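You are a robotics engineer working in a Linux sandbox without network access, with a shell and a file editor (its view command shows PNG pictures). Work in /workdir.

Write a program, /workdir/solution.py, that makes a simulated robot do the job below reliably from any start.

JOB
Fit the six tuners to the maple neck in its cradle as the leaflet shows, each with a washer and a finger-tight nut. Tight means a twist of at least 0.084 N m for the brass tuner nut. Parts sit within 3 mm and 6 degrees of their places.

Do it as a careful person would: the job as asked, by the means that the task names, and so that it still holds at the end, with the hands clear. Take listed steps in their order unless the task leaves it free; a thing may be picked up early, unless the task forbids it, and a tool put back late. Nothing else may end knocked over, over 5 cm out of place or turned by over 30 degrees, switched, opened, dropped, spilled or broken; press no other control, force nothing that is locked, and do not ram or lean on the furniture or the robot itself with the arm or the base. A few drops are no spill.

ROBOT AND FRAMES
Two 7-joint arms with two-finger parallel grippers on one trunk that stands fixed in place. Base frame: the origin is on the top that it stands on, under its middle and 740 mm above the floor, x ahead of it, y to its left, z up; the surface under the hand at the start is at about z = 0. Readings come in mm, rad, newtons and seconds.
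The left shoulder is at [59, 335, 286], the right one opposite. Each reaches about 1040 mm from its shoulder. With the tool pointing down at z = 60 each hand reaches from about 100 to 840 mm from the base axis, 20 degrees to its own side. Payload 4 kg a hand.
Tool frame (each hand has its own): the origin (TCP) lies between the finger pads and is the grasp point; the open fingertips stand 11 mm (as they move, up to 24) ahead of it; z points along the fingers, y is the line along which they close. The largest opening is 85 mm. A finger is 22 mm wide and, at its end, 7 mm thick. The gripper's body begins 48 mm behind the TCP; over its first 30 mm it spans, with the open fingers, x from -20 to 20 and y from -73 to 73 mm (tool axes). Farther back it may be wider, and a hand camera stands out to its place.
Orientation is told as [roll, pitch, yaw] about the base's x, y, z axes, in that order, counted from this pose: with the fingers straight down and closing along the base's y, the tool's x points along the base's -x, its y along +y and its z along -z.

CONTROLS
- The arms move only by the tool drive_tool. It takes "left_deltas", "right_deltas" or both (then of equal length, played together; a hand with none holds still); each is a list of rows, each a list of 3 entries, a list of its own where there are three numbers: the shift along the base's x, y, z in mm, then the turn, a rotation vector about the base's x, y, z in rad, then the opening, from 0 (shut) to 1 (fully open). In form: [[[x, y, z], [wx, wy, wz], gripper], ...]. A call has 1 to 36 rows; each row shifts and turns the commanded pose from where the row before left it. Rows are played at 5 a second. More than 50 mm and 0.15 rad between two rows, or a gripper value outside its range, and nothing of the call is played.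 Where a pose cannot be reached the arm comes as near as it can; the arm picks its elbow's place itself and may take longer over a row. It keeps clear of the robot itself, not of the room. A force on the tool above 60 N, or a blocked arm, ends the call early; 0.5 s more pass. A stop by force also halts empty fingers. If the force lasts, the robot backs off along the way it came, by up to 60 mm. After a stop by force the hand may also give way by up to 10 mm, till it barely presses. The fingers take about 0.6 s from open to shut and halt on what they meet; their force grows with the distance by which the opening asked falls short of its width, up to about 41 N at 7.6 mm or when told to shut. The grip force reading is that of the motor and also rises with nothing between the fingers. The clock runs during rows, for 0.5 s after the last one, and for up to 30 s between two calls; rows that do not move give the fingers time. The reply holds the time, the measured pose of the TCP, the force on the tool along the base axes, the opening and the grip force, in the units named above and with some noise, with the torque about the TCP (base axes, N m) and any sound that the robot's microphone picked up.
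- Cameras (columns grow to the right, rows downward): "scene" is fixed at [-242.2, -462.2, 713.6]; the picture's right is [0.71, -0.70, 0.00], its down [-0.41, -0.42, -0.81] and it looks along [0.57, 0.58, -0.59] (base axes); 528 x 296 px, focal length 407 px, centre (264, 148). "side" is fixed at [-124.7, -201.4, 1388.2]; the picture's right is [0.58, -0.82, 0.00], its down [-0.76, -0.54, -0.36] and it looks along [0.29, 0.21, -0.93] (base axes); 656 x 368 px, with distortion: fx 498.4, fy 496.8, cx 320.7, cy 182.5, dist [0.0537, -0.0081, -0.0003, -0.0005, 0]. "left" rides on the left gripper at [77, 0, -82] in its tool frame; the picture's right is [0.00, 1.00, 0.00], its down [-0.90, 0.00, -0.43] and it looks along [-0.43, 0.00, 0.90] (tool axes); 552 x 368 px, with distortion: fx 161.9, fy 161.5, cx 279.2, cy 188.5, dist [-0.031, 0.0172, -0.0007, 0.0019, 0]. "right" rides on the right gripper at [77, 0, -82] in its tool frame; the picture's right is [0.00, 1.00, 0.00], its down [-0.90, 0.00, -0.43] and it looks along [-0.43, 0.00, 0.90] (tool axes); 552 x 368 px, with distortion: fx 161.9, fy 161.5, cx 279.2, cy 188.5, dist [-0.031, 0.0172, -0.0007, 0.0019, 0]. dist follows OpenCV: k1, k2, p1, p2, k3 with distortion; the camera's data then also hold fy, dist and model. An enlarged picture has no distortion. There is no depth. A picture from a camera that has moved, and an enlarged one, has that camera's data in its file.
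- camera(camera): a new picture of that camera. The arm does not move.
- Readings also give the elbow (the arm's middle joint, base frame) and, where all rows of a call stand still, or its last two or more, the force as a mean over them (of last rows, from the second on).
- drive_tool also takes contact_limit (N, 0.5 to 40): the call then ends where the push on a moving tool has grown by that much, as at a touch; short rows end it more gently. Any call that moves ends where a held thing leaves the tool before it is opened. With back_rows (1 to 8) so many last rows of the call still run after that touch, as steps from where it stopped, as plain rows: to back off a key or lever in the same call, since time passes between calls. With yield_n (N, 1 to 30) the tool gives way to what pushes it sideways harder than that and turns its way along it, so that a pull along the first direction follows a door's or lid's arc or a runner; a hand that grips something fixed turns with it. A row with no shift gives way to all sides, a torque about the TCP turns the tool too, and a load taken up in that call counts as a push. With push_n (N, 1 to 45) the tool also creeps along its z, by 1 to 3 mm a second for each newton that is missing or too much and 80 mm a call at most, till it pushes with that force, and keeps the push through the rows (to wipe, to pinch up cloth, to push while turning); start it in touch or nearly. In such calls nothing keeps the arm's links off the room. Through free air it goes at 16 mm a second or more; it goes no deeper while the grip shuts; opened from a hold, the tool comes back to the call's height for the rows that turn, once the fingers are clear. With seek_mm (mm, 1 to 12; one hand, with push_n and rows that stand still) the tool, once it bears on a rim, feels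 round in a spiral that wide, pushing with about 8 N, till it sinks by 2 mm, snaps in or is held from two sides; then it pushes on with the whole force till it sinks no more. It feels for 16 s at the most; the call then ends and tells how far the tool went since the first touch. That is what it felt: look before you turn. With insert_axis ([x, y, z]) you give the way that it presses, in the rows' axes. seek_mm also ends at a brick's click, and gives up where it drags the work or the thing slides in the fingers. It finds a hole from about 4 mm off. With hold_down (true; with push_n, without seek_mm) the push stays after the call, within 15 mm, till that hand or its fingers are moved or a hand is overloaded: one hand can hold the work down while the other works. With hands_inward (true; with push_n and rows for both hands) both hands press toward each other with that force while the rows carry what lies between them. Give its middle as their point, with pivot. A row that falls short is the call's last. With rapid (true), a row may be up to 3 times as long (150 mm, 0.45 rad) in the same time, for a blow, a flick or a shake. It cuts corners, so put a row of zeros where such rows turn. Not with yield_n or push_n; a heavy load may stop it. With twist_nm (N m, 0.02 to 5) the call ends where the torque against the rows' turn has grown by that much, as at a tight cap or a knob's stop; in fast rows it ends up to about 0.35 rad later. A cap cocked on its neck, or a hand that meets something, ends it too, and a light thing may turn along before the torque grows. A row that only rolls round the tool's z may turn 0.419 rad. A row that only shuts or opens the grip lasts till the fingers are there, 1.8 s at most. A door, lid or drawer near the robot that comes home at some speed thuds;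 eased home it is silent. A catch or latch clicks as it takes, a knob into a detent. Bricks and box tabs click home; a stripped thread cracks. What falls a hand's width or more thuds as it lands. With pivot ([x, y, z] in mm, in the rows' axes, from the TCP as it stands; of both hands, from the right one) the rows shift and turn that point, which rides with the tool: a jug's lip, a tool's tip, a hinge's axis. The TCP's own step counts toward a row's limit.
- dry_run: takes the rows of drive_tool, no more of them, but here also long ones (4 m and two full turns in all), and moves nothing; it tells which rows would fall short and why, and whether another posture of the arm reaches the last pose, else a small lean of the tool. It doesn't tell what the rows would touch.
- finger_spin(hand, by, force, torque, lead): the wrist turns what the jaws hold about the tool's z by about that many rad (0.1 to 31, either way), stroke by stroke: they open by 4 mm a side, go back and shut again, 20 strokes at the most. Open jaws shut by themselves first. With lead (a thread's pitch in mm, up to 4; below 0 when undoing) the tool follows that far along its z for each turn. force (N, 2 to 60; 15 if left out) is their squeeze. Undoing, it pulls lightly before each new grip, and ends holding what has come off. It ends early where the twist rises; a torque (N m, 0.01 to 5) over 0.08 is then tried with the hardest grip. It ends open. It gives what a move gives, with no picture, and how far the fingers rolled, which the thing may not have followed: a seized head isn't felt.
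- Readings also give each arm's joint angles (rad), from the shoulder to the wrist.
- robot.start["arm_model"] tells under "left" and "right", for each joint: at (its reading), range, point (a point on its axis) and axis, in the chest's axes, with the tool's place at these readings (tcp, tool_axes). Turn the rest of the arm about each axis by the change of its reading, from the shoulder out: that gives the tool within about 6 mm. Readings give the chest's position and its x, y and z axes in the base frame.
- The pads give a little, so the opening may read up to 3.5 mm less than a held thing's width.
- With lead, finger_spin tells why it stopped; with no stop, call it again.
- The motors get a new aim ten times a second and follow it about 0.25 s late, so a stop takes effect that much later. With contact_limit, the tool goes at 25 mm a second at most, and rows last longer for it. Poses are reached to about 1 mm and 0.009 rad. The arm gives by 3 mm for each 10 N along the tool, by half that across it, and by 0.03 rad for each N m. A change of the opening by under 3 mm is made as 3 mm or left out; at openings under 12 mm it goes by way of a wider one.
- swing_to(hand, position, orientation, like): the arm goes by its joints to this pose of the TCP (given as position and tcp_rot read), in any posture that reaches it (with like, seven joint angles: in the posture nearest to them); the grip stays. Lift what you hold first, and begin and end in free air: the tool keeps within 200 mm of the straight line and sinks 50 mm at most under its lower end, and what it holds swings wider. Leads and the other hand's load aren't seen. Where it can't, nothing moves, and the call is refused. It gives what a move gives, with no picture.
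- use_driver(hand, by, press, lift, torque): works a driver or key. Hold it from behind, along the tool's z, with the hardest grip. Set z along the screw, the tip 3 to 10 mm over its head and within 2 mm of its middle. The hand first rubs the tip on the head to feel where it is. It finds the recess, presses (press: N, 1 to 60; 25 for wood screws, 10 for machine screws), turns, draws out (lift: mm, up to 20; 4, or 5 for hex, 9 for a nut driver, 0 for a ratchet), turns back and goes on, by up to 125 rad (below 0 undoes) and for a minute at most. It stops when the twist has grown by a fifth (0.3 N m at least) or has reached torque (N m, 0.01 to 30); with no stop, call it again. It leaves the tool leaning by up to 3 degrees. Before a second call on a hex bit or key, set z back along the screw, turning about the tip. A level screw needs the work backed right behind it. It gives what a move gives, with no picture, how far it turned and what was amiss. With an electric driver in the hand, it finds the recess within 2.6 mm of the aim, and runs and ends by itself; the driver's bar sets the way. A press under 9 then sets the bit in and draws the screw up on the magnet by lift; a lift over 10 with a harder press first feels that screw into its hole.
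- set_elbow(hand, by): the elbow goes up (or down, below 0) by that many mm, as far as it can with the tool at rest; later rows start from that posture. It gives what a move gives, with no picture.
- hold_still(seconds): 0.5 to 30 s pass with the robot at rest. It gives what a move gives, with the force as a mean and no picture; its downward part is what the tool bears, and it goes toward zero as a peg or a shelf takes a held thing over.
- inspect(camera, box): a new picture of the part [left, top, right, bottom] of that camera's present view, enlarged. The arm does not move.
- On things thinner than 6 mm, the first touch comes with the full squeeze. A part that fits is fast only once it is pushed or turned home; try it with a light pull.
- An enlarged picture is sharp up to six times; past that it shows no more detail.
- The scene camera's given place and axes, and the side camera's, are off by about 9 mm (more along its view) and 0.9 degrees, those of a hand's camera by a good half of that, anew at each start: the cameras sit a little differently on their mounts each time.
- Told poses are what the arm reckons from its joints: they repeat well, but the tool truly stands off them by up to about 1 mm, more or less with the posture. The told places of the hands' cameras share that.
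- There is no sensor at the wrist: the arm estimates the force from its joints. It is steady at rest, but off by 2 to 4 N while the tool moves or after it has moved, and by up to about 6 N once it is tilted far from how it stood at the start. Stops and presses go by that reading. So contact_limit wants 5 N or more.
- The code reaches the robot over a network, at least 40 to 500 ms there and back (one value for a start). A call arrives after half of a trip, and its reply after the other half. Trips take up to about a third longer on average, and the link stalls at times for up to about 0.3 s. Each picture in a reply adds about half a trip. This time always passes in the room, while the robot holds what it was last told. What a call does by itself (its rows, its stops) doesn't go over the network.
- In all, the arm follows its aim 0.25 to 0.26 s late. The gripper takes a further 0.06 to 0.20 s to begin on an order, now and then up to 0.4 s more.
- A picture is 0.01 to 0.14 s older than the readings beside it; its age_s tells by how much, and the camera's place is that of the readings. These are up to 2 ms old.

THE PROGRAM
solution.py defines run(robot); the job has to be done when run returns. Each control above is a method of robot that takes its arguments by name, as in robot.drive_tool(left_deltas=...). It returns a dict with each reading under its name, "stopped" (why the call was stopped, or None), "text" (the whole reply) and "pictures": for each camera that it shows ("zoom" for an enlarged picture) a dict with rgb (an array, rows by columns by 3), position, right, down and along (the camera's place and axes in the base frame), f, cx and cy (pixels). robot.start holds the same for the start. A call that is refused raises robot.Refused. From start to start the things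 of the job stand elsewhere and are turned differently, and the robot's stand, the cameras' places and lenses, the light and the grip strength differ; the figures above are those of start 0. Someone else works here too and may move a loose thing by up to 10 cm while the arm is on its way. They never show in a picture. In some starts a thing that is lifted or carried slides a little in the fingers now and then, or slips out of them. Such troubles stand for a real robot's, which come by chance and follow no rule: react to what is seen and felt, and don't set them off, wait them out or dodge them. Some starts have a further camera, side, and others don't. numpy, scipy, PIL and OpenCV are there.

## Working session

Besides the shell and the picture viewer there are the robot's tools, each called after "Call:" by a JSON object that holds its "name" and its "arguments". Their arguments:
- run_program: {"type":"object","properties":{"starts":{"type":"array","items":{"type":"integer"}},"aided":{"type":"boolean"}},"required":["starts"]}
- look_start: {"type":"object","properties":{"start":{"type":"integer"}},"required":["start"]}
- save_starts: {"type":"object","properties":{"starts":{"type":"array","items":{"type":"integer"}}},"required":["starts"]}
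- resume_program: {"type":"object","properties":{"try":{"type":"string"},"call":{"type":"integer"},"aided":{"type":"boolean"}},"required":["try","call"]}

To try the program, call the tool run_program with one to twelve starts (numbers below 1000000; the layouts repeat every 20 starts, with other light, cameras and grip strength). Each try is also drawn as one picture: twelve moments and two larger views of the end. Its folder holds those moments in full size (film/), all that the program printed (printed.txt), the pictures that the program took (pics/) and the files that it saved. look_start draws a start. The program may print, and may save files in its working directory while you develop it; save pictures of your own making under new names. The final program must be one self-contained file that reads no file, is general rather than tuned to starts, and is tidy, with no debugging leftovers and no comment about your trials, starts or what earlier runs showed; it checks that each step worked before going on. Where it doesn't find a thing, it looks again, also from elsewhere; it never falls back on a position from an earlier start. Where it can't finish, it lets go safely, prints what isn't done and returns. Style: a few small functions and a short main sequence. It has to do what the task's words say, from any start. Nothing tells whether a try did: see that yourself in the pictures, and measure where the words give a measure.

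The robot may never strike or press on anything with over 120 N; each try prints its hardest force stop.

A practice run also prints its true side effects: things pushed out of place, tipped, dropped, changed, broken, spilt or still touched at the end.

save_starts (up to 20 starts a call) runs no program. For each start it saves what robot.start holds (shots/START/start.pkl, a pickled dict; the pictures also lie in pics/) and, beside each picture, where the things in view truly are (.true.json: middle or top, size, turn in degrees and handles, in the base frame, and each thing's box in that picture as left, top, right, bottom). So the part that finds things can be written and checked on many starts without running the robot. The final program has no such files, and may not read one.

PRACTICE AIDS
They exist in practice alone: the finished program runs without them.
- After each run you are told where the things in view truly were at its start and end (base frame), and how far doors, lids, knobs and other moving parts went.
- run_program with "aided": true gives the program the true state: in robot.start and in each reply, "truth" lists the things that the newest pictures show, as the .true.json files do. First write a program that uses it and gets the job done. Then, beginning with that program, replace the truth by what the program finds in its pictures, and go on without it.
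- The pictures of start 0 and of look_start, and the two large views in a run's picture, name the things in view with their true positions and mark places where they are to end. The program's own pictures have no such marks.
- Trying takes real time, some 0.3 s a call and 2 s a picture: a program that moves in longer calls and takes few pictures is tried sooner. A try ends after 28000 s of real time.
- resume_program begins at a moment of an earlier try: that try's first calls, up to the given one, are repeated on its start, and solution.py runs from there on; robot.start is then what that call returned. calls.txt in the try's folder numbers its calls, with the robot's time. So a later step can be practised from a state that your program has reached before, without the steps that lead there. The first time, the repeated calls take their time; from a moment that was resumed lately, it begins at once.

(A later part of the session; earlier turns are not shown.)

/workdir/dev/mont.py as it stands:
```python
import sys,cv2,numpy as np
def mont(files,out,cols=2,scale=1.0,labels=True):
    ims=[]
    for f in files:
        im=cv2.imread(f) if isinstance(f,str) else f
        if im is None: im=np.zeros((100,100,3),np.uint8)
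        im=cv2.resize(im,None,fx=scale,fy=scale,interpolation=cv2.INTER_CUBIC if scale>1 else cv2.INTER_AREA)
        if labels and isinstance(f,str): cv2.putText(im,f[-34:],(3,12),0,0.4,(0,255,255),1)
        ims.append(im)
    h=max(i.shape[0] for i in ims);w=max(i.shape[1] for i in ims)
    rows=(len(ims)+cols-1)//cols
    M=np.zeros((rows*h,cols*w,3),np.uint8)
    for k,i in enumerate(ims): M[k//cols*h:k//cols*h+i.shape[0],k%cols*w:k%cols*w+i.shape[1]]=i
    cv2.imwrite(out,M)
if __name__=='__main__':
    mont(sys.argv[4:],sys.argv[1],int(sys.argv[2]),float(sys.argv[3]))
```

View /workdir/view/a.png

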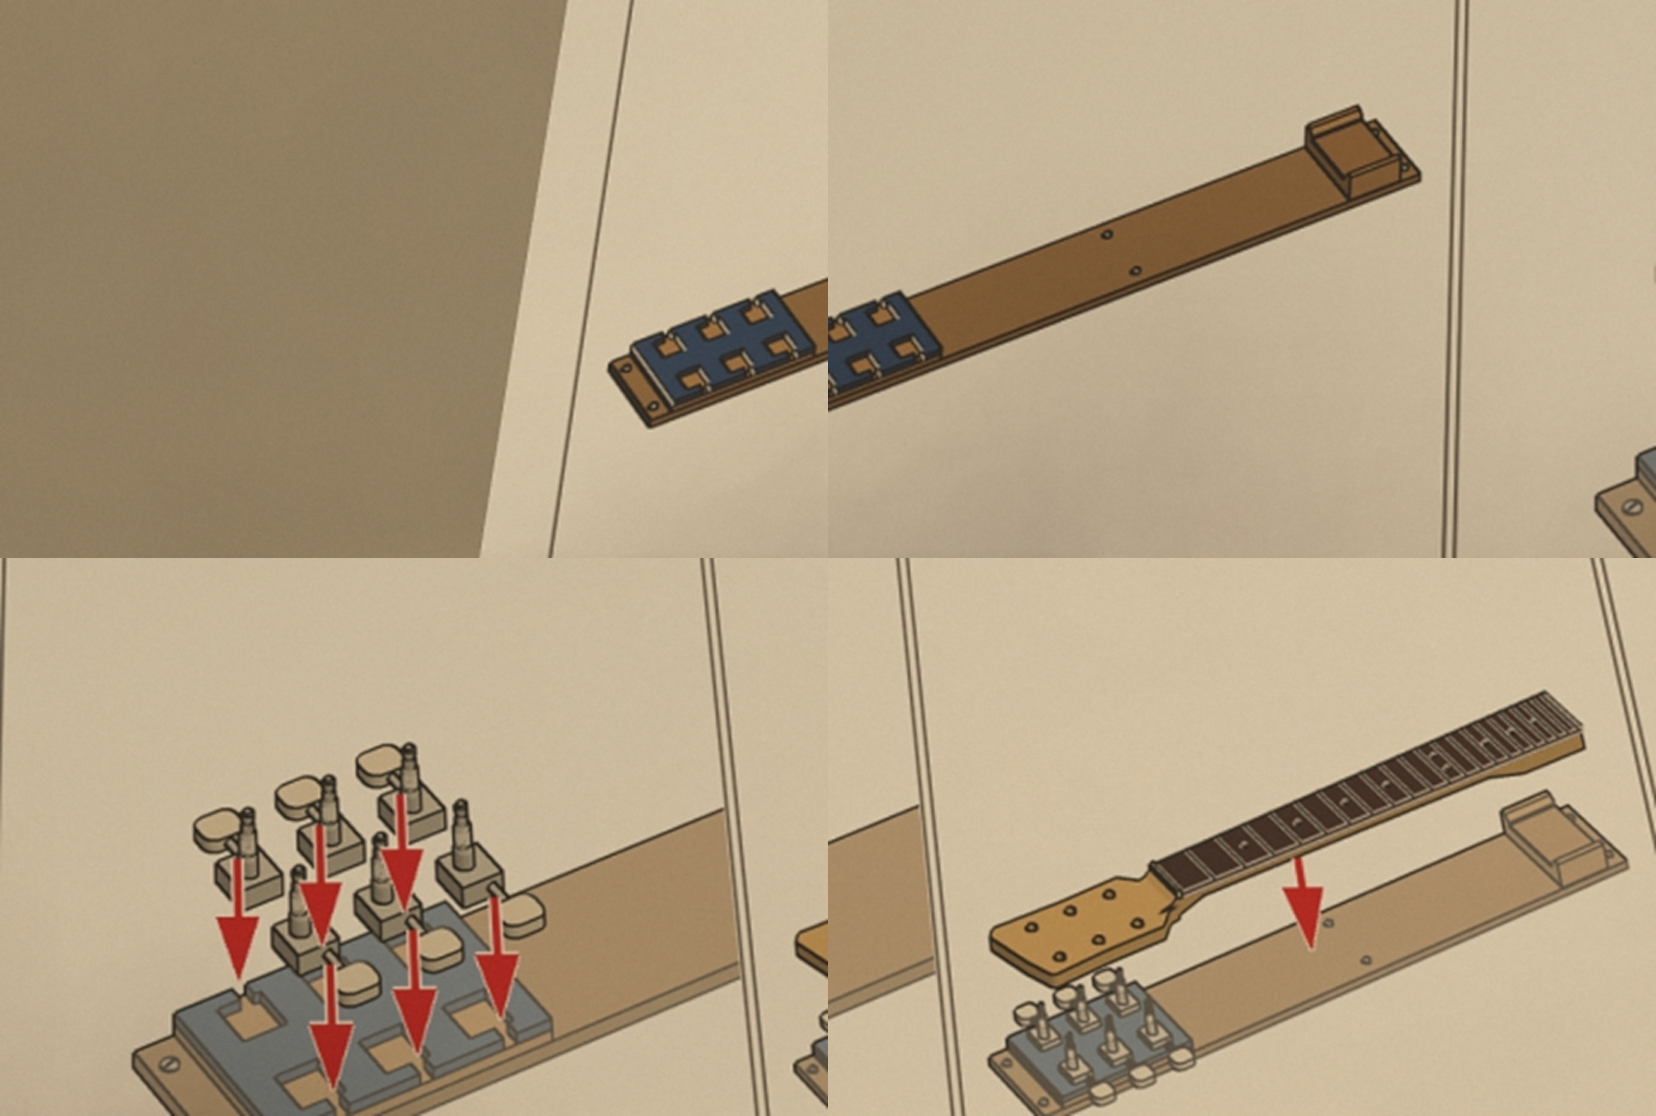

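View /workdir/view/b.png

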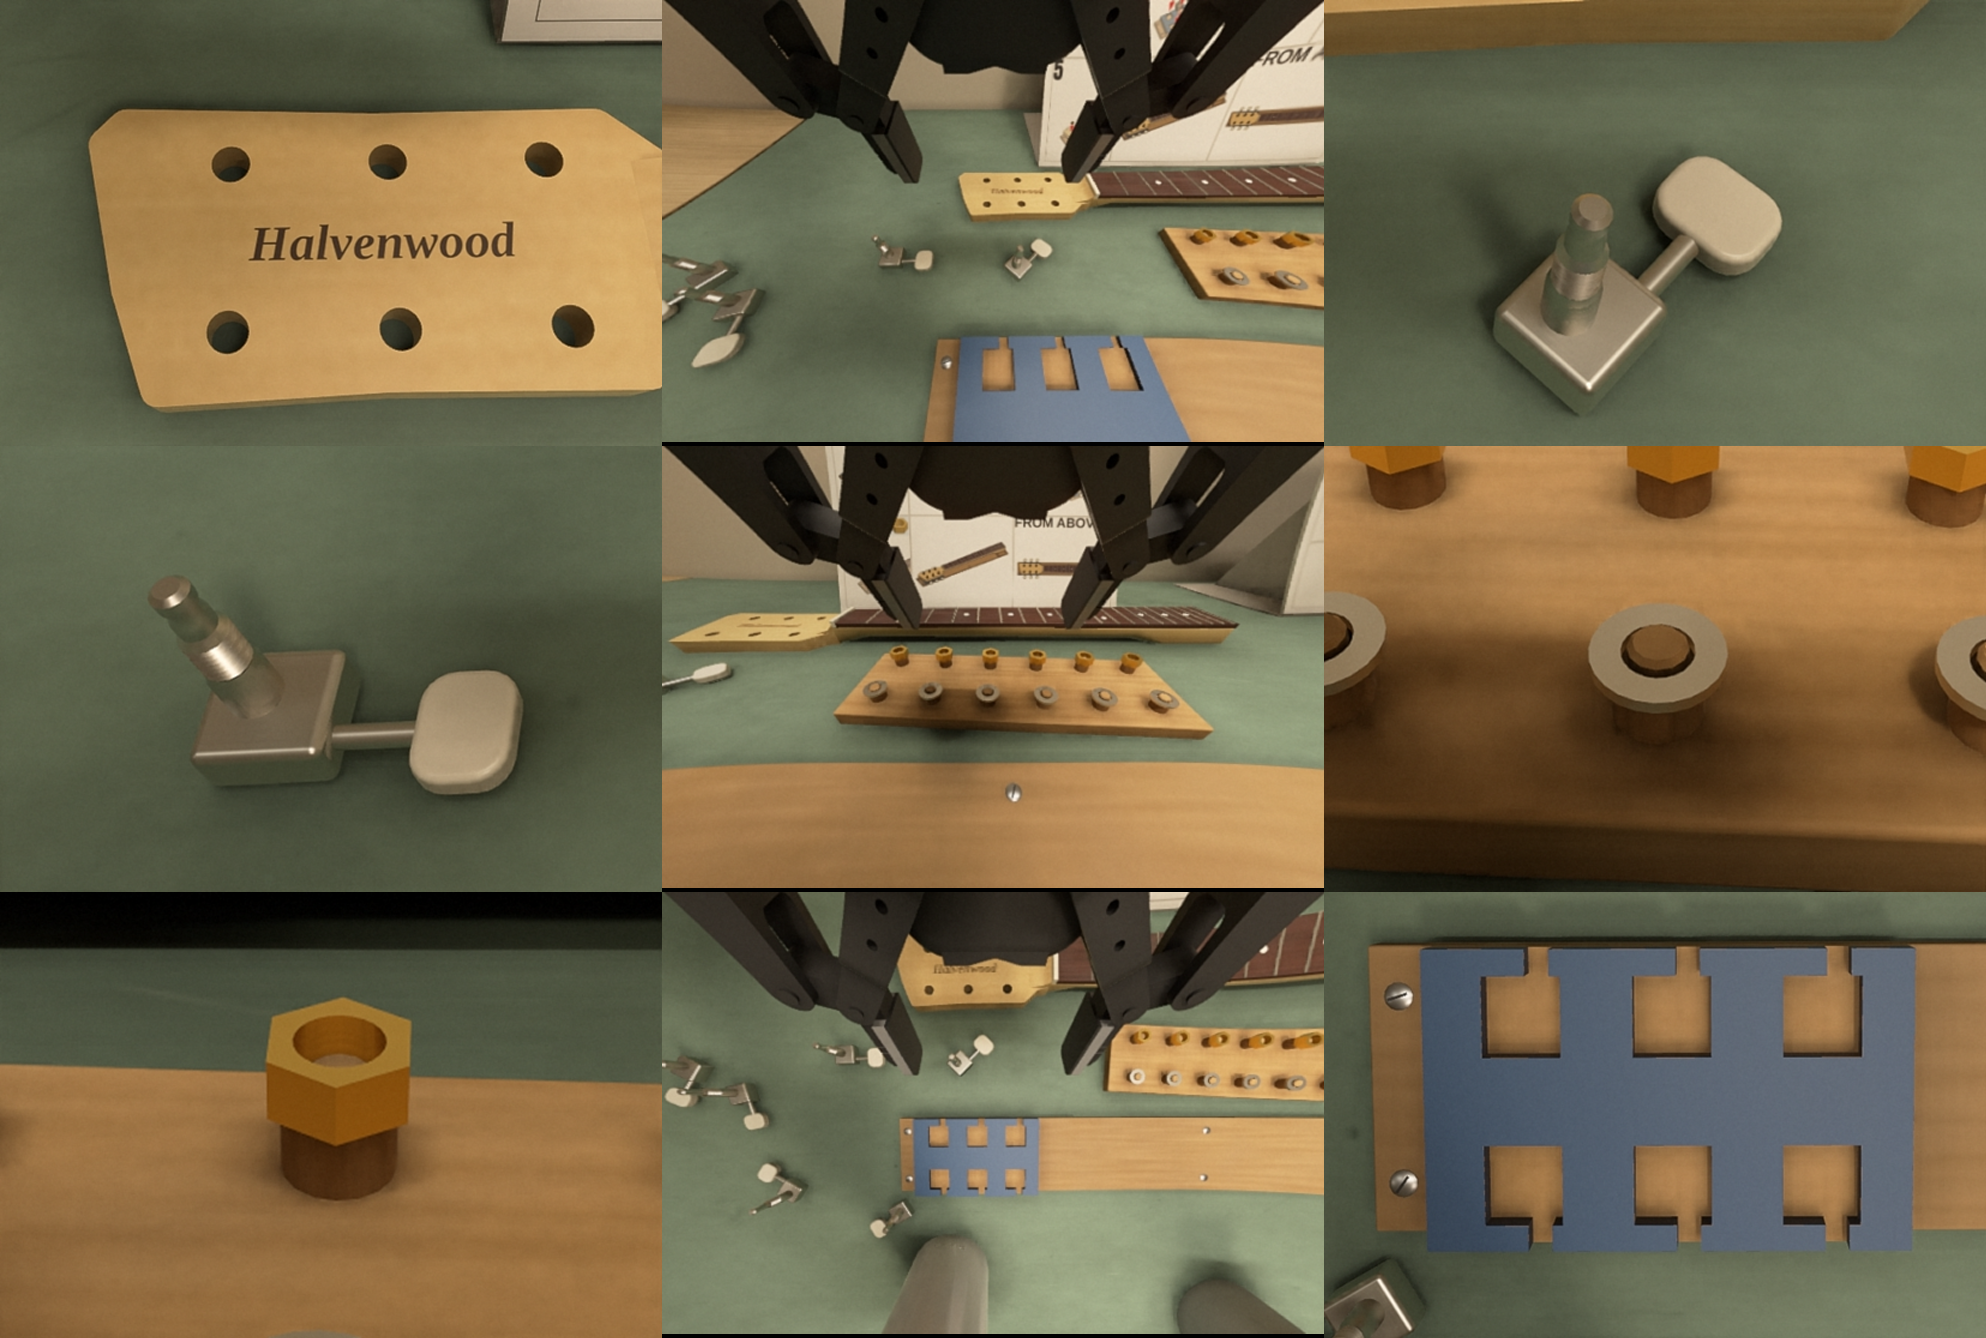

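```bash
cd /workdir; cat > dev/geo.py <<'E'
import numpy as np, cv2, pickle, json
def axes(p): return np.array([p['right'],p['down'],p['along']],float)
def project(p,P):
    q=(np.asarray(P,float)-p['position'])@axes(p).T
    x,y=q[...,0]/q[...,2],q[...,1]/q[...,2]
    if 'dist' in p:
        k1,k2,p1,p2,k3=p['dist']; r2=x*x+y*y; s=1+k1*r2+k2*r2*r2+k3*r2**3
        x,y=x*s+2*p1*x*y+p2*(r2+2*x*x),y*s+p1*(r2+2*y*y)+2*p2*x*y
    return np.stack([p['f']*x+p['cx'],p.get('fy',p['f'])*y+p['cy']],-1),q[...,2]
def ortho(p,x0,x1,y0,y1,z,res):
    # picture with up=+x, left=+y
    X,Y=np.meshgrid(np.arange(x1,x0,-res),np.arange(y1,y0,-res),indexing='ij')
    uv,d=project(p,np.stack([X,Y,np.full_like(X,z)],-1))
    uv[d<1]=-99
    return cv2.remap(p['rgb'],uv[...,0].astype('f4')-.5,uv[...,1].astype('f4')-.5,cv2.INTER_LINEAR),X,Y
def truth(s):
    seen={}
    for c in ['scene','side','left','right']:
        try: d=json.load(open(f'/workdir/shots/{s}/pics/000_{c}.true.json'))
        except: continue
        for t in d['things']: seen[(t['name'],tuple(t['centre']))]=t
    return list(seen.values())
def start(s): return pickle.load(open(f'/workdir/shots/{s}/start.pkl','rb'))
E
python3 - <<'E'
import sys; sys.path.insert(0,'dev')
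from geo import *
from mont import mont
ims=[]
for s in range(20):
    d=start(s); out=[]
    for c in d['pictures']:
        im,X,Y=ortho(d['pictures'][c],-100.,700,-400.,1000,12,2.)
        hsv=cv2.cvtColor(im,cv2.COLOR_RGB2HSV)
        m=((hsv[...,0]>98)&(hsv[...,0]<120)&(hsv[...,1]>80)&(X>100)&(X<330)&(Y>100)&(Y<750))
        if m.sum()>1000: out.append((c,int(m.sum()),int(np.mean(np.percentile(X[m],[2,98]))),int(np.mean(np.percentile(Y[m],[2,98])))))
    T=truth(s)
    tu=[t['centre'] for t in T if 'side tuner' in t['name']]
    print(s,out,'L',d['left_position'],d['left_tcp_rot'],'R',d['right_position'],[round(d['pictures'][c]['f']) for c in('left','right')],d['pictures']['left']['rgb'].shape,list(d['pictures']))
    print('      dist of tuners from left foot',sorted(int(np.hypot(t[0]-60,t[1]-330)) for t in tu), d['chest position'], d['arm_model']['left']['point'][0])
E
```

```text
0 [('scene', 1309, 216, 287)] L [413.3, 201.2, 290.3] [0.0, 0.0, 0.0] R [443.6, -121.1, 303.6] [162, 162] (368, 552, 3) ['scene', 'right', 'left', 'side']
      dist of tuners from left foot [97, 227, 262, 278, 305, 366] [0.2, -0.2, 285.8] [60.0, 330.0, -128.3]
1 [] L [405.1, 421.7, 330.2] [0.002, 0.001, 0.0] R [373.8, 41.7, 301.8] [162, 162] (368, 552, 3) ['scene', 'right', 'left', 'side']
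      dist of tuners from left foot [306, 311, 403, 494, 555, 584] [0.0, 0.0, 285.6] [60.0, 330.0, -128.3]
2 [('scene', 1371, 159, 546)] L [447.4, 604.0, 268.8] [-0.001, 0.0, 0.002] R [376.5, 1.9, 249.7] [162, 162] (368, 552, 3) ['scene', 'right', 'left', 'side']
      dist of tuners from left foot [280, 347, 365, 388, 503, 538] [0.1, 0.1, 285.8] [60.0, 330.0, -128.3]
3 [('scene', 1923, 254, 225), ('left', 2003, 254, 252), ('side', 1559, 244, 252)] L [437.3, 142.8, 273.7] [-0.001, 0.0, 0.002] R [465.6, -280.7, 263.9] [162, 162] (368, 552, 3) ['scene', 'right', 'left', 'side']
      dist of tuners from left foot [100, 229, 267, 322, 329, 332] [-0.1, 0.2, 285.8] [60.0, 330.0, -128.3]
4 [] L [507.7, 534.6, 267.6] [0.0, 0.0, -0.002] R [375.9, 19.2, 284.6] [162, 162] (368, 552, 3) ['scene', 'right', 'left', 'side']
      dist of tuners from left foot [316, 331, 421, 538, 561, 593] [-0.0, -0.0, 285.9] [60.0, 330.0, -128.3]
5 [('left', 1613, 260, 249)] L [447.1, 108.1, 314.5] [0.0, 0.0, 0.001] R [489.9, -235.3, 286.3] [162, 162] (368, 552, 3) ['scene', 'right', 'left', 'side']
      dist of tuners from left foot [103, 233, 266, 290, 314, 358] [-0.1, 0.1, 285.7] [60.0, 330.0, -128.3]
6 [('right', 1637, 253, 359)] L [509.6, 398.1, 283.0] [0.0, 0.0, 0.0] R [374.1, -39.3, 324.5] [162, 162] (368, 552, 3) ['scene', 'right', 'left', 'side']
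      dist of tuners from left foot [123, 153, 298, 308, 435, 513] [0.2, 0.0, 285.7] [60.0, 330.0, -128.3]
7 [('scene', 1648, 257, 264), ('left', 1835, 256, 256), ('side', 1136, 252, 261)] L [443.5, 119.2, 264.4] [0.0, 0.004, 0.0] R [499.8, -319.8, 251.4] [162, 162] (368, 552, 3) ['scene', 'right', 'left', 'side']
      dist of tuners from left foot [113, 163, 278, 326, 349, 397] [0.1, -0.0, 285.7] [60.0, 330.0, -128.3]
8 [('right', 2127, 199, 308)] L [466.8, 278.3, 280.3] [0.002, -0.002, 0.002] R [365.0, -92.0, 348.4] [162, 162] (368, 552, 3) ['scene', 'right', 'left', 'side']
      dist of tuners from left foot [140, 201, 254, 272, 286, 430] [0.1, -0.0, 285.8] [60.0, 330.0, -128.3]
9 [('scene', 1313, 194, 276)] L [427.5, 169.8, 317.8] [0.0, 0.0, 0.002] R [418.9, -190.4, 352.8] [162, 162] (368, 552, 3) ['scene', 'right', 'left', 'side']
      dist of tuners from left foot [126, 168, 255, 275, 356, 362] [-0.2, -0.2, 285.8] [60.0, 330.0, -128.3]
10 [('scene', 1084, 162, 598)] L [441.1, 588.3, 315.1] [0.0, -0.002, 0.002] R [372.6, 52.9, 333.4] [162, 162] (368, 552, 3) ['scene', 'right', 'left', 'side']
      dist of tuners from left foot [180, 318, 454, 472, 563, 586] [-0.1, 0.0, 285.9] [60.0, 330.0, -128.3]
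11 [('scene', 1399, 212, 194)] L [448.5, 102.4, 272.6] [0.002, -0.002, 0.0] R [452.8, -300.0, 260.1] [162, 162] (368, 552, 3) ['scene', 'right', 'left', 'side']
      dist of tuners from left foot [111, 116, 160, 238, 261, 331] [-0.0, -0.1, 285.7] [60.0, 330.0, -128.3]
12 [] L [423.4, 179.4, 330.6] [0.0, 0.0, 0.0] R [429.5, -163.7, 324.4] [162, 162] (368, 552, 3) ['scene', 'right', 'left', 'side']
      dist of tuners from left foot [153, 243, 248, 273, 301, 389] [-0.0, -0.1, 285.7] [60.0, 330.0, -128.3]
13 [] L [413.9, 496.4, 331.8] [0.002, 0.0, 0.002] R [375.8, 10.0, 298.9] [162, 162] (368, 552, 3) ['scene', 'right', 'left', 'side']
      dist of tuners from left foot [366, 404, 415, 569, 586, 617] [0.1, -0.1, 286.0] [60.0, 330.0, -128.3]
14 [('scene', 1019, 152, 616), ('side', 1274, 162, 593)] L [430.4, 616.6, 310.5] [0.0, 0.0, 0.0] R [452.8, 81.1, 303.5] [162, 162] (368, 552, 3) ['scene', 'right', 'left', 'side']
      dist of tuners from left foot [158, 216, 299, 470, 542, 631] [-0.1, -0.0, 285.8] [60.0, 330.0, -128.3]
15 [('scene', 1805, 263, 371), ('side', 1637, 262, 336)] L [467.1, 276.9, 282.0] [0.004, 0.0, -0.005] R [446.6, -109.3, 298.4] [162, 162] (368, 552, 3) ['scene', 'right', 'left', 'side']
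      dist of tuners from left foot [117, 197, 287, 310, 311, 470] [-0.0, -0.2, 285.9] [60.0, 330.0, -128.3]
16 [] L [449.1, 462.1, 300.0] [0.0, 0.0, 0.0] R [374.6, 32.0, 350.5] [162, 162] (368, 552, 3) ['scene', 'right', 'left', 'side']
      dist of tuners from left foot [272, 309, 356, 448, 510, 591] [0.2, -0.1, 285.8] [60.0, 330.0, -128.3]
17 [('scene', 1107, 199, 557)] L [426.2, 563.4, 263.3] [0.0, 0.002, 0.0] R [374.7, 30.9, 280.8] [162, 162] (368, 552, 3) ['scene', 'right', 'left', 'side']
      dist of tuners from left foot [258, 271, 399, 449, 487, 637] [-0.2, -0.1, 285.8] [60.0, 330.0, -128.3]
18 [('scene', 1198, 224, 588)] L [415.9, 467.3, 327.2] [0.0, 0.0, 0.005] R [375.5, 29.6, 321.0] [162, 162] (368, 552, 3) ['scene', 'right', 'left', 'side']
      dist of tuners from left foot [297, 325, 425, 431, 501, 540] [-0.2, -0.0, 285.5] [60.0, 330.0, -128.3]
19 [('side', 1505, 214, 288)] L [495.0, 223.4, 281.2] [0.002, 0.0, -0.002] R [441.8, -127.2, 259.7] [162, 162] (368, 552, 3) ['scene', 'right', 'left', 'side']
      dist of tuners from left foot [212, 228, 291, 295, 322, 459] [-0.0, 0.1, 285.8] [60.0, 330.0, -128.3]
```

```bash
cd /workdir; df -h . | tail -1; python3 - <<'E'
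import sys; sys.path.insert(0,'dev')
from geo import *
from scipy.spatial.transform import Rotation as Rot
np.set_printoptions(precision=3,suppress=True,linewidth=150)
R0=np.diag([-1.,1,-1])
for s in range(6):
    d=start(s)
    for h in('left','right'):
        R=Rot.from_euler('xyz',d[h+'_tcp_rot']).as_matrix()@R0; p=d['pictures'][h]
        m=d['arm_model'][h]
        print(s,h,R.T@(p['position']-d[h+'_position']),(axes(p)@R)[2],p['f'],p['fy'],p['cx'],p['cy'],p['dist'],np.array(m['tcp'])+d['chest position']-d[h+'_position'])
L=pickle.load(open('runs/003_start0/log.pkl','rb'))
for d,p in L:
    h='left'
    R=Rot.from_euler('xyz',d[h+'_tcp_rot']).as_matrix()@R0
    print(R.T@(p['position']-d[h+'_position']),(axes(p)@R)[2],d['t'])
E
```

```text
/dev/vda        252G  1.5G   80G   2% /
0 left [ 77.    0.  -82.3] [-0.429  0.001  0.903] 161.9 161.5 279.2 188.5 [-0.031  0.017 -0.001  0.002  0.   ] [ 0.3 -0.3  0.2]
0 right [ 75.8  -0.4 -82.6] [-0.43   0.001  0.903] 161.9 161.5 279.2 188.5 [-0.031  0.017 -0.001  0.002  0.   ] [ 0.1 -0.3  0.1]
1 left [ 76.882   0.364 -82.023] [-0.43  -0.     0.903] 161.9 161.5 279.2 188.5 [-0.031  0.017 -0.001  0.002  0.   ] [ 0.1  0.  -0.2]
1 right [ 76.4  -0.5 -82.4] [-0.43   0.     0.902] 161.9 161.5 279.2 188.5 [-0.031  0.017 -0.001  0.002  0.   ] [ 0.1  0.1 -0.1]
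2 left [ 76.8     0.072 -81.8  ] [-0.428 -0.     0.904] 161.9 161.5 279.2 188.5 [-0.031  0.017 -0.001  0.002  0.   ] [ 0.3 -0.2 -0.1]
2 right [ 76.4  -0.3 -82.4] [-0.429  0.001  0.903] 161.9 161.5 279.2 188.5 [-0.031  0.017 -0.001  0.002  0.   ] [-0.1  0.1  0.1]
3 left [ 77.     -0.028 -82.   ] [-0.431  0.001  0.902] 161.9 161.5 279.2 188.5 [-0.031  0.017 -0.001  0.002  0.   ] [-0.1 -0.   0. ]
3 right [ 77.9  -0.7 -82.5] [-0.431  0.     0.902] 161.9 161.5 279.2 188.5 [-0.031  0.017 -0.001  0.002  0.   ] [-0.4 -0.1  0.1]
4 left [ 77.1    -0.154 -82.2  ] [-0.43  -0.     0.903] 161.9 161.5 279.2 188.5 [-0.031  0.017 -0.001  0.002  0.   ] [-0.1  0.   0.3]
4 right [ 76.335   0.7   -82.553] [-0.43   0.     0.903] 161.9 161.5 279.2 188.5 [-0.031  0.017 -0.001  0.002  0.   ] [ 0.  -0.1  0.2]
5 left [ 76.8     0.277 -81.8  ] [-0.43  -0.001  0.903] 161.9 161.5 279.2 188.5 [-0.031  0.017 -0.001  0.002  0.   ] [-0.1  0.   0. ]
5 right [ 73.249  -1.2   -75.447] [-0.43  -0.002  0.903] 161.9 161.5 279.2 188.5 [-0.031  0.017 -0.001  0.002  0.   ] [ 0.  -0.1  0.2]
[ 76.233   0.169 -81.894] [-0.429  0.     0.903] 4.3
[ 76.233   0.169 -81.894] [-0.429  0.     0.903] 4.3
[ 76.233   0.169 -81.894] [-0.429  0.     0.903] 4.3
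[ 76.233   0.169 -81.894] [-0.429  0.     0.903] 4.3
[ 76.233   0.169 -81.894] [-0.429  0.     0.903] 4.3
[ 77.101  -0.346 -81.9  ] [-0.429  0.001  0.903] 10.5
[ 76.771  -0.042 -82.037] [-0.43   0.001  0.903] 14.2
[ 76.771  -0.042 -82.037] [-0.43   0.001  0.903] 14.2
[ 76.673  -0.042 -82.014] [-0.43   0.001  0.903] 14.2
[ 76.622   0.004 -82.047] [-0.43   0.001  0.903] 21.3
[ 76.534   0.004 -81.999] [-0.43   0.001  0.903] 21.3
[ 76.534   0.004 -81.999] [-0.43   0.002  0.903] 21.3
[ 77.44    0.224 -82.226] [-0.429 -0.     0.903] 28.5
[ 77.44    0.224 -82.226] [-0.43  -0.     0.903] 28.5
```

```bash
cd /workdir; cat > dev/xlib.py <<'E'
import numpy as np, pickle, cv2, time
from scipy.spatial.transform import Rotation as Rot
np.set_printoptions(precision=3,suppress=True,linewidth=170)
R0=np.diag([-1.,1,-1])
SH={'left':np.array([60.,330]),'right':np.array([60.,-330])}
def wrap(a): return (a+np.pi)%(2*np.pi)-np.pi
def rot(yaw,tilt): return Rot.from_euler('yz',[tilt,yaw]).as_matrix()@R0
class X:
    def __init__(s,robot): s.robot=robot; s.r=robot.start; s.log=[]; s.g={'left':1,'right':1}
    def pose(s,h):
        return np.array(s.r[h+'_position']), Rot.from_euler('xyz',s.r[h+'_tcp_rot']).as_matrix()@R0
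    def show(s,h,tag=''):
        r=s.r
        print(tag,'t',r['t'],r[h+'_position'],r[h+'_tcp_rot'],'F',r[h+'_force'],'T',r[h+'_torque'],'w',r[h+'_gripper_width'],r[h+'_finger_force'],'q',r[h+'_joint angles'],'STOP' if r['stopped'] else '',r['stopped'] or '')
        for l in r['text'].split('\n'):
            if not l.startswith(('left_','right_','chest','t:','left joints','right joints')): print('    >>',l)
    def polar(s,h,p,R):
        w=p-310*R[:,2]; d=w[:2]-SH[h]; az=np.arctan2(d[1],d[0])
        yaw=np.arctan2(-R[0,1],R[1,1]); tilt=np.arctan2(-(R[0,2]*np.cos(yaw)+R[1,2]*np.sin(yaw)),-R[2,2])
        rel=(yaw-az)%(2*np.pi)
        return np.array([np.hypot(*d),az,p[2],rel,tilt])
    def unpolar(s,h,v):
        R=rot(v[1]+v[3],v[4]); w=SH[h]+v[0]*np.array([np.cos(v[1]),np.sin(v[1])])
        return np.r_[w+310*R[:2,2],v[2]],R
    def play(s,h,path,g=None,settle=1,**kw):
        if g is not None: s.g[h]=g
        g=s.g[h]; rows=[]; p0,R=s.pose(h)
        for p,Q in path:
            rows.append([list(p-p0),list(Rot.from_matrix(Q@R.T).as_rotvec()),g]); p0,R=p,Q
        rows+=[[[0,0,0],[0,0,0],g]]*settle
        for i in range(0,len(rows),36): s.r=s.robot.drive_tool(**{h+'_deltas':rows[i:i+36]},**kw)
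        s.show(h,'go')
    def travel(s,h,p,yaw,tilt=0,**kw):
        a=s.polar(h,*s.pose(h)); b=s.polar(h,np.array(p,float),rot(yaw,tilt))
        q7=s.r[h+'_joint angles'][6]
        if q7>2 and h=='left' and a[3]>4.5: a[3]-=2*np.pi
        if q7>2 and h=='right' and a[3]<1.8: a[3]+=2*np.pi
        for n in range(1,200):
            path=[s.unpolar(h,a+(b-a)*k/n) for k in range(n+1)]
            if all(np.linalg.norm(u[0]-v[0])<45 and Rot.from_matrix(u[1]@v[1].T).magnitude()<.14 for u,v in zip(path,path[1:])): break
        s.play(h,path[1:],**kw)
    def go(s,h,p,R=None,step=45,**kw):
        p0,Q=s.pose(h); d=np.array(p)-p0; w=Rot.from_matrix((Q if R is None else R)@Q.T).as_rotvec()
        n=int(max(np.linalg.norm(d)/step,np.linalg.norm(w)/0.14))+1
        s.play(h,[(p0+d*k/n,Rot.from_rotvec(w*k/n).as_matrix()@Q) for k in range(1,n+1)],**kw)
    def grip(s,h,g,n=1):
        s.g[h]=g; s.r=s.robot.drive_tool(**{h+'_deltas':[[[0,0,0],[0,0,0],g]]*n}); s.show(h,'grip')
    def still(s,h,t=.5): s.r=s.robot.hold_still(seconds=t); s.show(h,'still')
    def full(s,h,tag=''):
        r=s.robot.camera(camera=h); s.log.append((tag,h,dict(s.r,pictures=None),r['pictures'][h])); return r['pictures'][h]
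    def zoom(s,h,box,tag=''):
        r=s.robot.inspect(camera=h,box=[int(b) for b in box]); s.log.append((tag,h,dict(s.r,pictures=None),r['pictures']['zoom'])); s.last=r; return r['pictures']['zoom']
    def zoom_at(s,h,P,w=92,tag=''):
        p,R=s.pose(h)
        c=p+R@[77,0,-82]; q=np.array([[0,1,0],[-.903,0,-.43],[-.43,0,.903]])@(R.T@(np.array(P)-c))
        u=279+162*q[0]/q[2]; v=188+162*q[1]/q[2]
        u=np.clip(u,w/2,552-w/2); v=np.clip(v,w/3,368-w/3)
        return s.zoom(h,[u-w/2,v-w/3,u+w/2,v+w/3],tag)
    def save(s): pickle.dump(s.log,open('log.pkl','wb'))
E
cat dev/xlib.py - > solution.py <<'E'
def run(robot):
    x=X(robot); L='left'; R='right'; d=np.radians
    x.travel(L,[300,620,250],d(180))
    # fingers over bare mat
    x.travel(L,[430,560,150],d(200))
    for g in (1,.6,.3,0):
        x.grip(L,g,5); x.zoom(L,[180,180,380,313],'fing')
    print(x.last.keys(), x.last['text'])
    x.zoom(L,[233,190,325,251],'fing')
    x.grip(L,1,4)
    x.travel(L,[300,620,250],d(180))
    N=np.array([203,318,14.])
    for yaw,tilt,dist in ((0,0,170),(-90,0,170),(-180,0,170),(-240,0,170),(0,-25,170),(-180,25,170),(-60,25,170),(-120,0,240)):
        Rm=rot(d(yaw),d(tilt)); v=Rm@[-.15,0,.99]; p=N-dist*v-Rm@[77,0,-82]
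        print('aim',yaw,tilt,p, x.polar(R,p,Rm))
        if x.polar(R,p,Rm)[0]>705: continue
        x.travel(R,p,d(yaw),d(tilt)); x.still(R)
        x.zoom_at(R,N,170,'nest')
    x.travel(R,[330,0,200],d(-90))
    for k in range(3): x.still(R)
    for k in range(4):
        x.r=robot.drive_tool(right_deltas=[[[.3,0,0],[0,0,0],1]]); x.show(R,'small')
    x.still(R)
    for k in range(3):
        x.r=robot.drive_tool(right_deltas=[[[0,0,-40],[0,0,.1],1]]); x.show(R,'big')
    x.still(R,2)
    x.travel(R,[330,-100,200],d(-90))
    x.travel(L,[330,250,200],d(90))
    x.full(L,'other'); x.full(R,'other')
    x.zoom('scene',[200,0,400,112]);x.zoom('scene',[300,0,500,112])
    x.save()
E
```

```text
(no output)
```

Call:
{"name": "run_program", "arguments": {"starts": [0], "aided": true}}

```text
start 0: the program ran to its end; ended at 78 s after 56 calls; force stops 0; side effects: none; picture: runs/004_start0/film.png
truly, at the start (base frame, mm): fretted maple neck middle [415.0, 75.0, 15.0], turned -89.0 degrees; bass side tuner middle [321.0, 302.0, 22.0], turned -135.0 degrees; tuner washer middle [296.0, 123.0, 21.0], turned -93.0 degrees; bass side tuner middle [321.0, 428.0, 22.0], turned -177.0 degrees; tuner washer middle [294.0, 83.0, 21.0], turned -93.0 degrees; bass side tuner middle [175.0, 526.0, 22.0], turned -33.0 degrees; tuner washer middle [292.0, 43.0, 21.0], turned -93.0 degrees; treble side tuner middle [291.0, 615.0, 22.0], turned -121.0 degrees; tuner washer middle [290.0, 3.0, 21.0], turned -93.0 degrees; treble side tuner middle [264.0, 557.0, 22.0], turned -76.0 degrees; tuner washer middle [288.0, -37.0, 21.0], turned -93.0 degrees; treble side tuner middle [129.0, 399.0, 22.0], turned -150.0 degrees; tuner washer middle [286.0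, -77.0, 21.0], turned -93.0 degrees; brass tuner nut middle [338.0, 121.0, 23.0], turned -93.0 degrees; brass tuner nut middle [336.0, 81.0, 23.0], turned -93.0 degrees; brass tuner nut middle [334.0, 41.0, 23.0], turned -93.0 degrees
truly, at the end (base frame, mm): fretted maple neck middle [415.0, 75.0, 15.0], turned -89.0 degrees; bass side tuner middle [321.0, 302.0, 22.0], turned -135.0 degrees; tuner washer middle [296.0, 123.0, 21.0], turned -93.0 degrees; bass side tuner middle [321.0, 428.0, 22.0], turned -177.0 degrees; tuner washer middle [294.0, 83.0, 21.0], turned -93.0 degrees; bass side tuner middle [175.0, 526.0, 22.0], turned -33.0 degrees; tuner washer middle [292.0, 43.0, 21.0], turned -93.0 degrees; treble side tuner middle [291.0, 615.0, 22.0], turned -121.0 degrees; tuner washer middle [290.0, 3.0, 21.0], turned -93.0 degrees; treble side tuner middle [264.0, 557.0, 22.0], turned -76.0 degrees; tuner washer middle [288.0, -37.0, 21.0], turned -93.0 degrees; treble side tuner middle [129.0, 399.0, 22.0], turned -150.0 degrees; tuner washer middle [286.0, -77.0, 21.0], turned -93.0 degrees; brass tuner nut middle [338.0, 121.0, 23.0], turned -93.0 degrees; brass tuner nut middle [336.0, 81.0, 23.0], turned -93.0 degrees; brass tuner nut middle [334.0, 41.0, 23.0], turned -93.0 degrees
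 0.35, -0.04] w 85.1 0.1 q [1.311, 0.871, -0.145, 0.962, 0.115, 1.314, -0.386]  
go t 57.8 [329.6, -0.2, 200.0] [0.0, 0.0, -1.569] F [-0.1, 0.6, -0.2] T [0.05, 0.19, 0.12] w 85.1 0.0 q [0.653, 0.412, -0.319, 1.73, 0.147, 1.023, 0.55]  
still t 59.0 [329.5, 0.1, 199.9] [-0.002, -0.002, -1.571] F [-0.2, 0.9, -0.3] T [0.01, 0.18, 0.13] w 85.1 0.2 q [0.654, 0.414, -0.318, 1.728, 0.147, 1.025, 0.546]  
still t 60.2 [329.5, 0.1, 200.0] [-0.002, 0.0, -1.571] F [-0.3, 0.9, -0.1] T [0.0, 0.17, 0.13] w 85.1 0.1 q [0.654, 0.412, -0.318, 1.728, 0.147, 1.025, 0.546]  
still t 61.4 [329.5, 0.1, 200.0] [-0.002, 0.0, -1.571] F [-0.1, 0.6, -0.2] T [0.05, 0.2, 0.13] w 85.1 0.0 q [0.654, 0.412, -0.318, 1.728, 0.147, 1.025, 0.546]  
small t 62.3 [330.4, 0.9, 200.0] [-0.002, 0.0, -1.571] F [-0.2, 0.4, -0.1] T [0.07, 0.21, -0.03] w 85.1 0.0 q [0.654, 0.415, -0.318, 1.724, 0.148, 1.026, 0.548]  
small t 63.2 [330.4, 0.9, 199.9] [-0.002, 0.0, -1.571] F [-0.5, 0.2, 0.0] T [0.09, 0.18, -0.03] w 85.1 0.0 q [0.654, 0.415, -0.318, 1.724, 0.148, 1.026, 0.548]  
small t 64.1 [331.1, 0.1, 199.7] [-0.002, 0.0, -1.571] F [-0.7, 0.6, -0.2] T [0.05, 0.15, -0.02] w 85.1 0.1 q [0.653, 0.415, -0.318, 1.726, 0.147, 1.026, 0.55]  
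small t 65.0 [331.0, 0.1, 199.7] [-0.002, 0.0, -1.571] F [-0.6, 0.5, 0.0] T [0.06, 0.17, -0.02] w 85.1 0.1 q [0.653, 0.415, -0.318, 1.726, 0.147, 1.026, 0.55]  
still t 66.2 [331.0, 0.1, 199.7] [-0.002, 0.0, -1.571] F [-0.7, 0.5, 0.0] T [0.06, 0.16, -0.02] w 85.1 0.0 q [0.653, 0.415, -0.318, 1.726, 0.147, 1.026, 0.55]  
big t 67.2 [331.5, 0.1, 160.3] [-0.002, 0.007, -1.47] F [-0.9, -1.3, 0.6] T [0.39, 0.01, 0.11] w 85.1 0.1 q [0.639, 0.473, -0.333, 1.791, 0.182, 0.908, 0.621]  
big t 68.0 [331.7, 0.9, 120.1] [-0.007, 0.002, -1.366] F [0.2, -0.8, 0.1] T [0.25, 0.15, -0.15] w 85.1 0.1 q [0.641, 0.546, -0.339, 1.833, 0.232, 0.806, 0.679]  
big t 69.0 [330.8, 0.6, 79.5] [-0.009, 0.002, -1.265] F [-0.4, -0.4, -0.9] T [0.16, 0.14, 0.17] w 85.1 0.1 q [0.646, 0.623, -0.337, 1.873, 0.295, 0.7, 0.726]  
still t 71.7 [331.0, 0.6, 79.9] [-0.005, 0.004, -1.265] F [0.2, -0.1, -0.7] T [0.15, 0.21, 0.27] w 85.1 0.0 q [0.646, 0.62, -0.337, 1.874, 0.295, 0.698, 0.724]  
go t 73.4 [330.3, -100.0, 199.8] [0.005, 0.004, -1.58] F [0.3, -0.4, 0.0] T [0.32, 0.2, -0.06] w 85.1 0.1 q [0.421, 0.26, -0.346, 1.955, 0.11, 0.939, 0.742]  
go t 76.7 [329.7, 250.1, 200.5] [-0.002, -0.004, 1.573] F [-0.2, 1.3, 0.9] T [-0.25, 0.04, 0.11] w 84.7 0.0 q [-0.138, 0.105, -0.461, 2.147, 0.063, 0.902, 1.211]
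```

```bash
cd /workdir; head -42 runs/004_start0/printed.txt | cut -c1-260; cat > dev/logview.py <<'E'
import sys,pickle,cv2
sys.path.insert(0,'/workdir/dev')
from mont import mont
def view(run,sel,out,cols=3,scale=1.0):
    L=pickle.load(open(f'/workdir/runs/{run}/log.pkl','rb'))
    ims=[]
    for i,e in enumerate(L):
        if sel is None or i in sel or e[0] in sel:
            im=e[3]['rgb'][...,::-1].copy(); cv2.putText(im,f'{i} {e[0]} {e[1]}',(3,12),0,.45,(0,255,255),1); ims.append(im)
    mont(ims,out,cols,scale)
if __name__=='__main__':
    sel=[int(a) if a.isdigit() else a for a in sys.argv[5:]] or None
    view(sys.argv[1],sel,sys.argv[2],int(sys.argv[3]),float(sys.argv[4]))
E
python3 dev/logview.py 004_start0 view/a.png 3 1
```

```text
go t 5.4 [299.8, 619.7, 248.5] [0.005, 0.002, -3.142] F [1.0, 0.5, 0.2] T [-0.15, 0.02, 0.06] w 85.1 0.0 q [-0.782, 0.225, 0.131, 1.801, -0.037, 1.122, 0.925]  
go t 7.3 [430.8, 560.3, 149.9] [-0.009, 0.0, -2.792] F [0.1, -0.9, 0.7] T [-0.12, 0.16, 0.14] w 85.1 0.1 q [-0.459, 0.476, 0.134, 1.787, -0.07, 0.881, 0.274]  
grip t 9.1 [430.3, 560.6, 150.3] [-0.007, 0.002, -2.792] F [0.3, -0.9, 0.9] T [-0.07, 0.2, 0.14] w 85.1 0.1 q [-0.461, 0.475, 0.134, 1.789, -0.07, 0.88, 0.276]  
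grip t 11.5 [430.3, 560.6, 150.2] [-0.007, 0.002, -2.792] F [0.1, -1.0, 0.9] T [-0.07, 0.18, 0.13] w 51.1 0.2 q [-0.461, 0.475, 0.134, 1.789, -0.07, 0.88, 0.276]  
grip t 13.9 [430.3, 560.5, 150.2] [-0.007, 0.002, -2.792] F [0.0, -1.0, 0.9] T [-0.06, 0.18, 0.14] w 25.2 0.0 q [-0.461, 0.475, 0.134, 1.789, -0.07, 0.88, 0.276]  
grip t 16.2 [430.3, 560.5, 150.1] [-0.007, 0.002, -2.792] F [0.1, -1.0, 0.9] T [-0.06, 0.17, 0.13] w 0.0 30.2 q [-0.461, 0.475, 0.134, 1.789, -0.07, 0.88, 0.276]  
dict_keys(['stopped', 'text', '2.72 times; it has an f, cx and cy of its own', 'truth', 'pictures']) 2.72 times; it has an f, cx and cy of its own
grip t 18.9 [430.4, 560.5, 150.0] [-0.007, 0.002, -2.792] F [0.0, -1.0, 0.9] T [-0.07, 0.17, 0.14] w 84.7 0.0 q [-0.461, 0.475, 0.134, 1.789, -0.07, 0.88, 0.276]  
go t 20.9 [299.5, 619.5, 250.4] [0.005, -0.004, -3.14] F [1.6, -0.4, 1.4] T [0.04, 0.14, 0.04] w 84.7 0.1 q [-0.784, 0.223, 0.124, 1.796, -0.031, 1.131, 0.916]  
aim 0 0 [254.5 318.  100.3] [676.561   1.279 100.3     5.004  -0.   ]
go t 24.7 [254.1, 317.5, 100.2] [0.0, 0.0, 0.0] F [1.0, -0.4, -0.8] T [0.23, 0.36, -0.01] w 85.1 0.1 q [1.131, 1.127, -0.508, 0.719, 0.466, 1.372, 1.677]  
still t 25.9 [254.3, 317.4, 100.5] [0.0, 0.0, 0.0] F [0.9, -0.3, -0.9] T [0.22, 0.35, -0.02] w 85.1 0.1 q [1.129, 1.126, -0.508, 0.721, 0.464, 1.372, 1.679]  
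aim -90 0 [203.  266.5 100.3] [613.401   1.336 100.3     3.377  -0.   ]
go t 29.6 [203.1, 266.6, 100.6] [-0.002, 0.0, -1.571] F [0.2, 0.6, 0.1] T [-0.1, 0.26, 0.12] w 85.1 0.0 q [1.239, 0.916, -0.202, 1.112, 0.176, 1.129, 0.131]  
still t 30.8 [203.1, 266.6, 100.3] [-0.002, 0.0, -1.571] F [0.1, 0.7, 0.2] T [-0.11, 0.25, 0.13] w 85.1 0.1 q [1.239, 0.916, -0.202, 1.112, 0.176, 1.131, 0.131]  
aim -180 0 [151.5 318.  100.3] [654.428   1.431 100.3     1.711   0.   ]
go t 32.9 [185.0, 286.4, 100.3] [0.0, -0.003, -2.159] F [0.9, -0.3, -0.7] T [0.2, 0.43, -0.05] w 85.1 0.1 q [1.34, 0.946, -0.065, 1.028, 0.056, 1.171, -0.417]  
    >> right hand out of reach, approached as far as the arm can: row 5 (row 5: the arm would meet the robot's body; short by 3.0 mm and 0.07 rad)
still t 34.1 [185.1, 286.5, 100.7] [0.0, -0.002, -2.156] F [0.9, -0.2, -0.5] T [0.19, 0.44, -0.05] w 85.1 0.1 q [1.339, 0.944, -0.066, 1.03, 0.056, 1.171, -0.415]  
aim -240 0 [177.25 362.6  100.3 ] [702.455   1.403 100.3     0.691  -0.   ]
go t 38.0 [178.5, 354.5, 100.7] [0.0, 0.003, 2.312] F [-0.2, -0.6, 0.2] T [0.18, 0.22, -0.19] w 85.1 0.0 q [1.47, 1.154, 0.291, 0.574, -0.265, 1.436, -2.14]  
    >> right hand out of reach, approached as far as the arm can: row 14 (row 14: the arm would meet the robot's body; short by 3.0 mm and 0.087 rad)
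still t 39.2 [178.1, 354.3, 100.9] [0.002, 0.002, 2.314] F [-0.2, -0.4, 0.2] T [0.22, 0.21, -0.17] w 85.1 0.1 q [1.47, 1.154, 0.29, 0.576, -0.265, 1.436, -2.138]  
aim 0 -25 [213.203 318.    113.979] [648.38    1.537 113.979   4.747  -0.436]
go t 40.8 [159.2, 357.6, 102.4] [-0.002, -0.035, 2.665] F [0.8, 0.2, -0.8] T [0.3, 0.33, -0.14] w 85.1 0.1 q [1.47, 1.131, 0.218, 0.616, -0.234, 1.398, -1.812]  
    >> right hand out of reach, approached as far as the arm can: row 3 (row 3: the arm would meet the robot's body; short by 4.0 mm and 0.052 rad)
still t 42.0 [159.2, 357.8, 102.4] [-0.002, -0.035, 2.664] F [0.7, 0.3, -0.6] T [0.29, 0.31, -0.13] w 85.1 0.2 q [1.47, 1.131, 0.22, 0.614, -0.234, 1.398, -1.813]  
aim -180 25 [119.853 318.     70.45 ] [651.895   1.68   70.45    1.461   0.436]
go t 43.3 [159.2, 357.8, 102.4] [-0.002, -0.035, 2.664] F [0.7, 0.2, -0.8] T [0.3, 0.32, -0.13] w 85.1 0.0 q [1.47, 1.131, 0.22, 0.614, -0.234, 1.398, -1.813]  
    >> right hand out of reach, approached as far as the arm can: row 1 (row 1: the arm would meet the other arm; short by 20.0 mm and 0.14 rad)
still t 44.5 [159.2, 357.8, 102.4] [-0.002, -0.035, 2.664] F [0.6, 0.1, -0.8] T [0.31, 0.3, -0.13] w 85.1 0.0 q [1.47, 1.131, 0.22, 0.614, -0.234, 1.398, -1.813]  
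aim -60 25 [244.573 245.993  70.45 ] [525.811   1.075  70.45    4.161   0.436]
go t 49.5 [244.2, 245.8, 69.5] [0.005, 0.431, -1.049] F [0.3, 0.4, -0.3] T [0.03, 0.26, 0.02] w 85.1 0.1 q [0.71, 0.927, -0.651, 1.541, 0.279, 0.552, 0.796]  
still t 50.8 [244.1, 245.9, 69.3] [0.004, 0.431, -1.049] F [0.2, 0.4, -0.2] T [0.03, 0.25, 0.02] w 85.1 0.0 q [0.712, 0.927, -0.651, 1.539, 0.278, 0.553, 0.794]  
aim -120 0 [182.5   282.493 169.6  ] [624.623   1.373 169.6     2.815   0.   ]
go t 53.8 [182.9, 282.1, 169.4] [0.0, 0.002, -2.094] F [1.3, 0.0, 0.0] T [0.19, 0.38, -0.03] w 85.1 0.1 q [1.311, 0.871, -0.145, 0.962, 0.115, 1.314, -0.387]  
still t 55.0 [182.9, 281.9, 169.6] [0.0, 0.002, -2.093] F [1.2, 0.0, 0.0] T [0.19, 0.35, -0.04] w 85.1 0.1 q [1.311, 0.871, -0.145, 0.962, 0.115, 1.314, -0.386]  
go t 57.8 [329.6, -0.2, 200.0] [0.0, 0.0, -1.569] F [-0.1, 0.6, -0.2] T [0.05, 0.19, 0.12] w 85.1 0.0 q [0.653, 0.412, -0.319, 1.73, 0.147, 1.023, 0.55]  
still t 59.0 [329.5, 0.1, 199.9] [-0.002, -0.002, -1.571] F [-0.2, 0.9, -0.3] T [0.01, 0.18, 0.13] w 85.1 0.2 q [0.654, 0.414, -0.318, 1.728, 0.147, 1.025, 0.546]  
still t 60.2 [329.5, 0.1, 200.0] [-0.002, 0.0, -1.571] F [-0.3, 0.9, -0.1] T [0.0, 0.17, 0.13] w 85.1 0.1 q [0.654, 0.412, -0.318, 1.728, 0.147, 1.025, 0.546]  
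still t 61.4 [329.5, 0.1, 200.0] [-0.002, 0.0, -1.571] F [-0.1, 0.6, -0.2] T [0.05, 0.2, 0.13] w 85.1 0.0 q [0.654, 0.412, -0.318, 1.728, 0.147, 1.025, 0.546]  
small t 62.3 [330.4, 0.9, 200.0] [-0.002, 0.0, -1.571] F [-0.2, 0.4, -0.1] T [0.07, 0.21, -0.03] w 85.1 0.0 q [0.654, 0.415, -0.318, 1.724, 0.148, 1.026, 0.548]  
```

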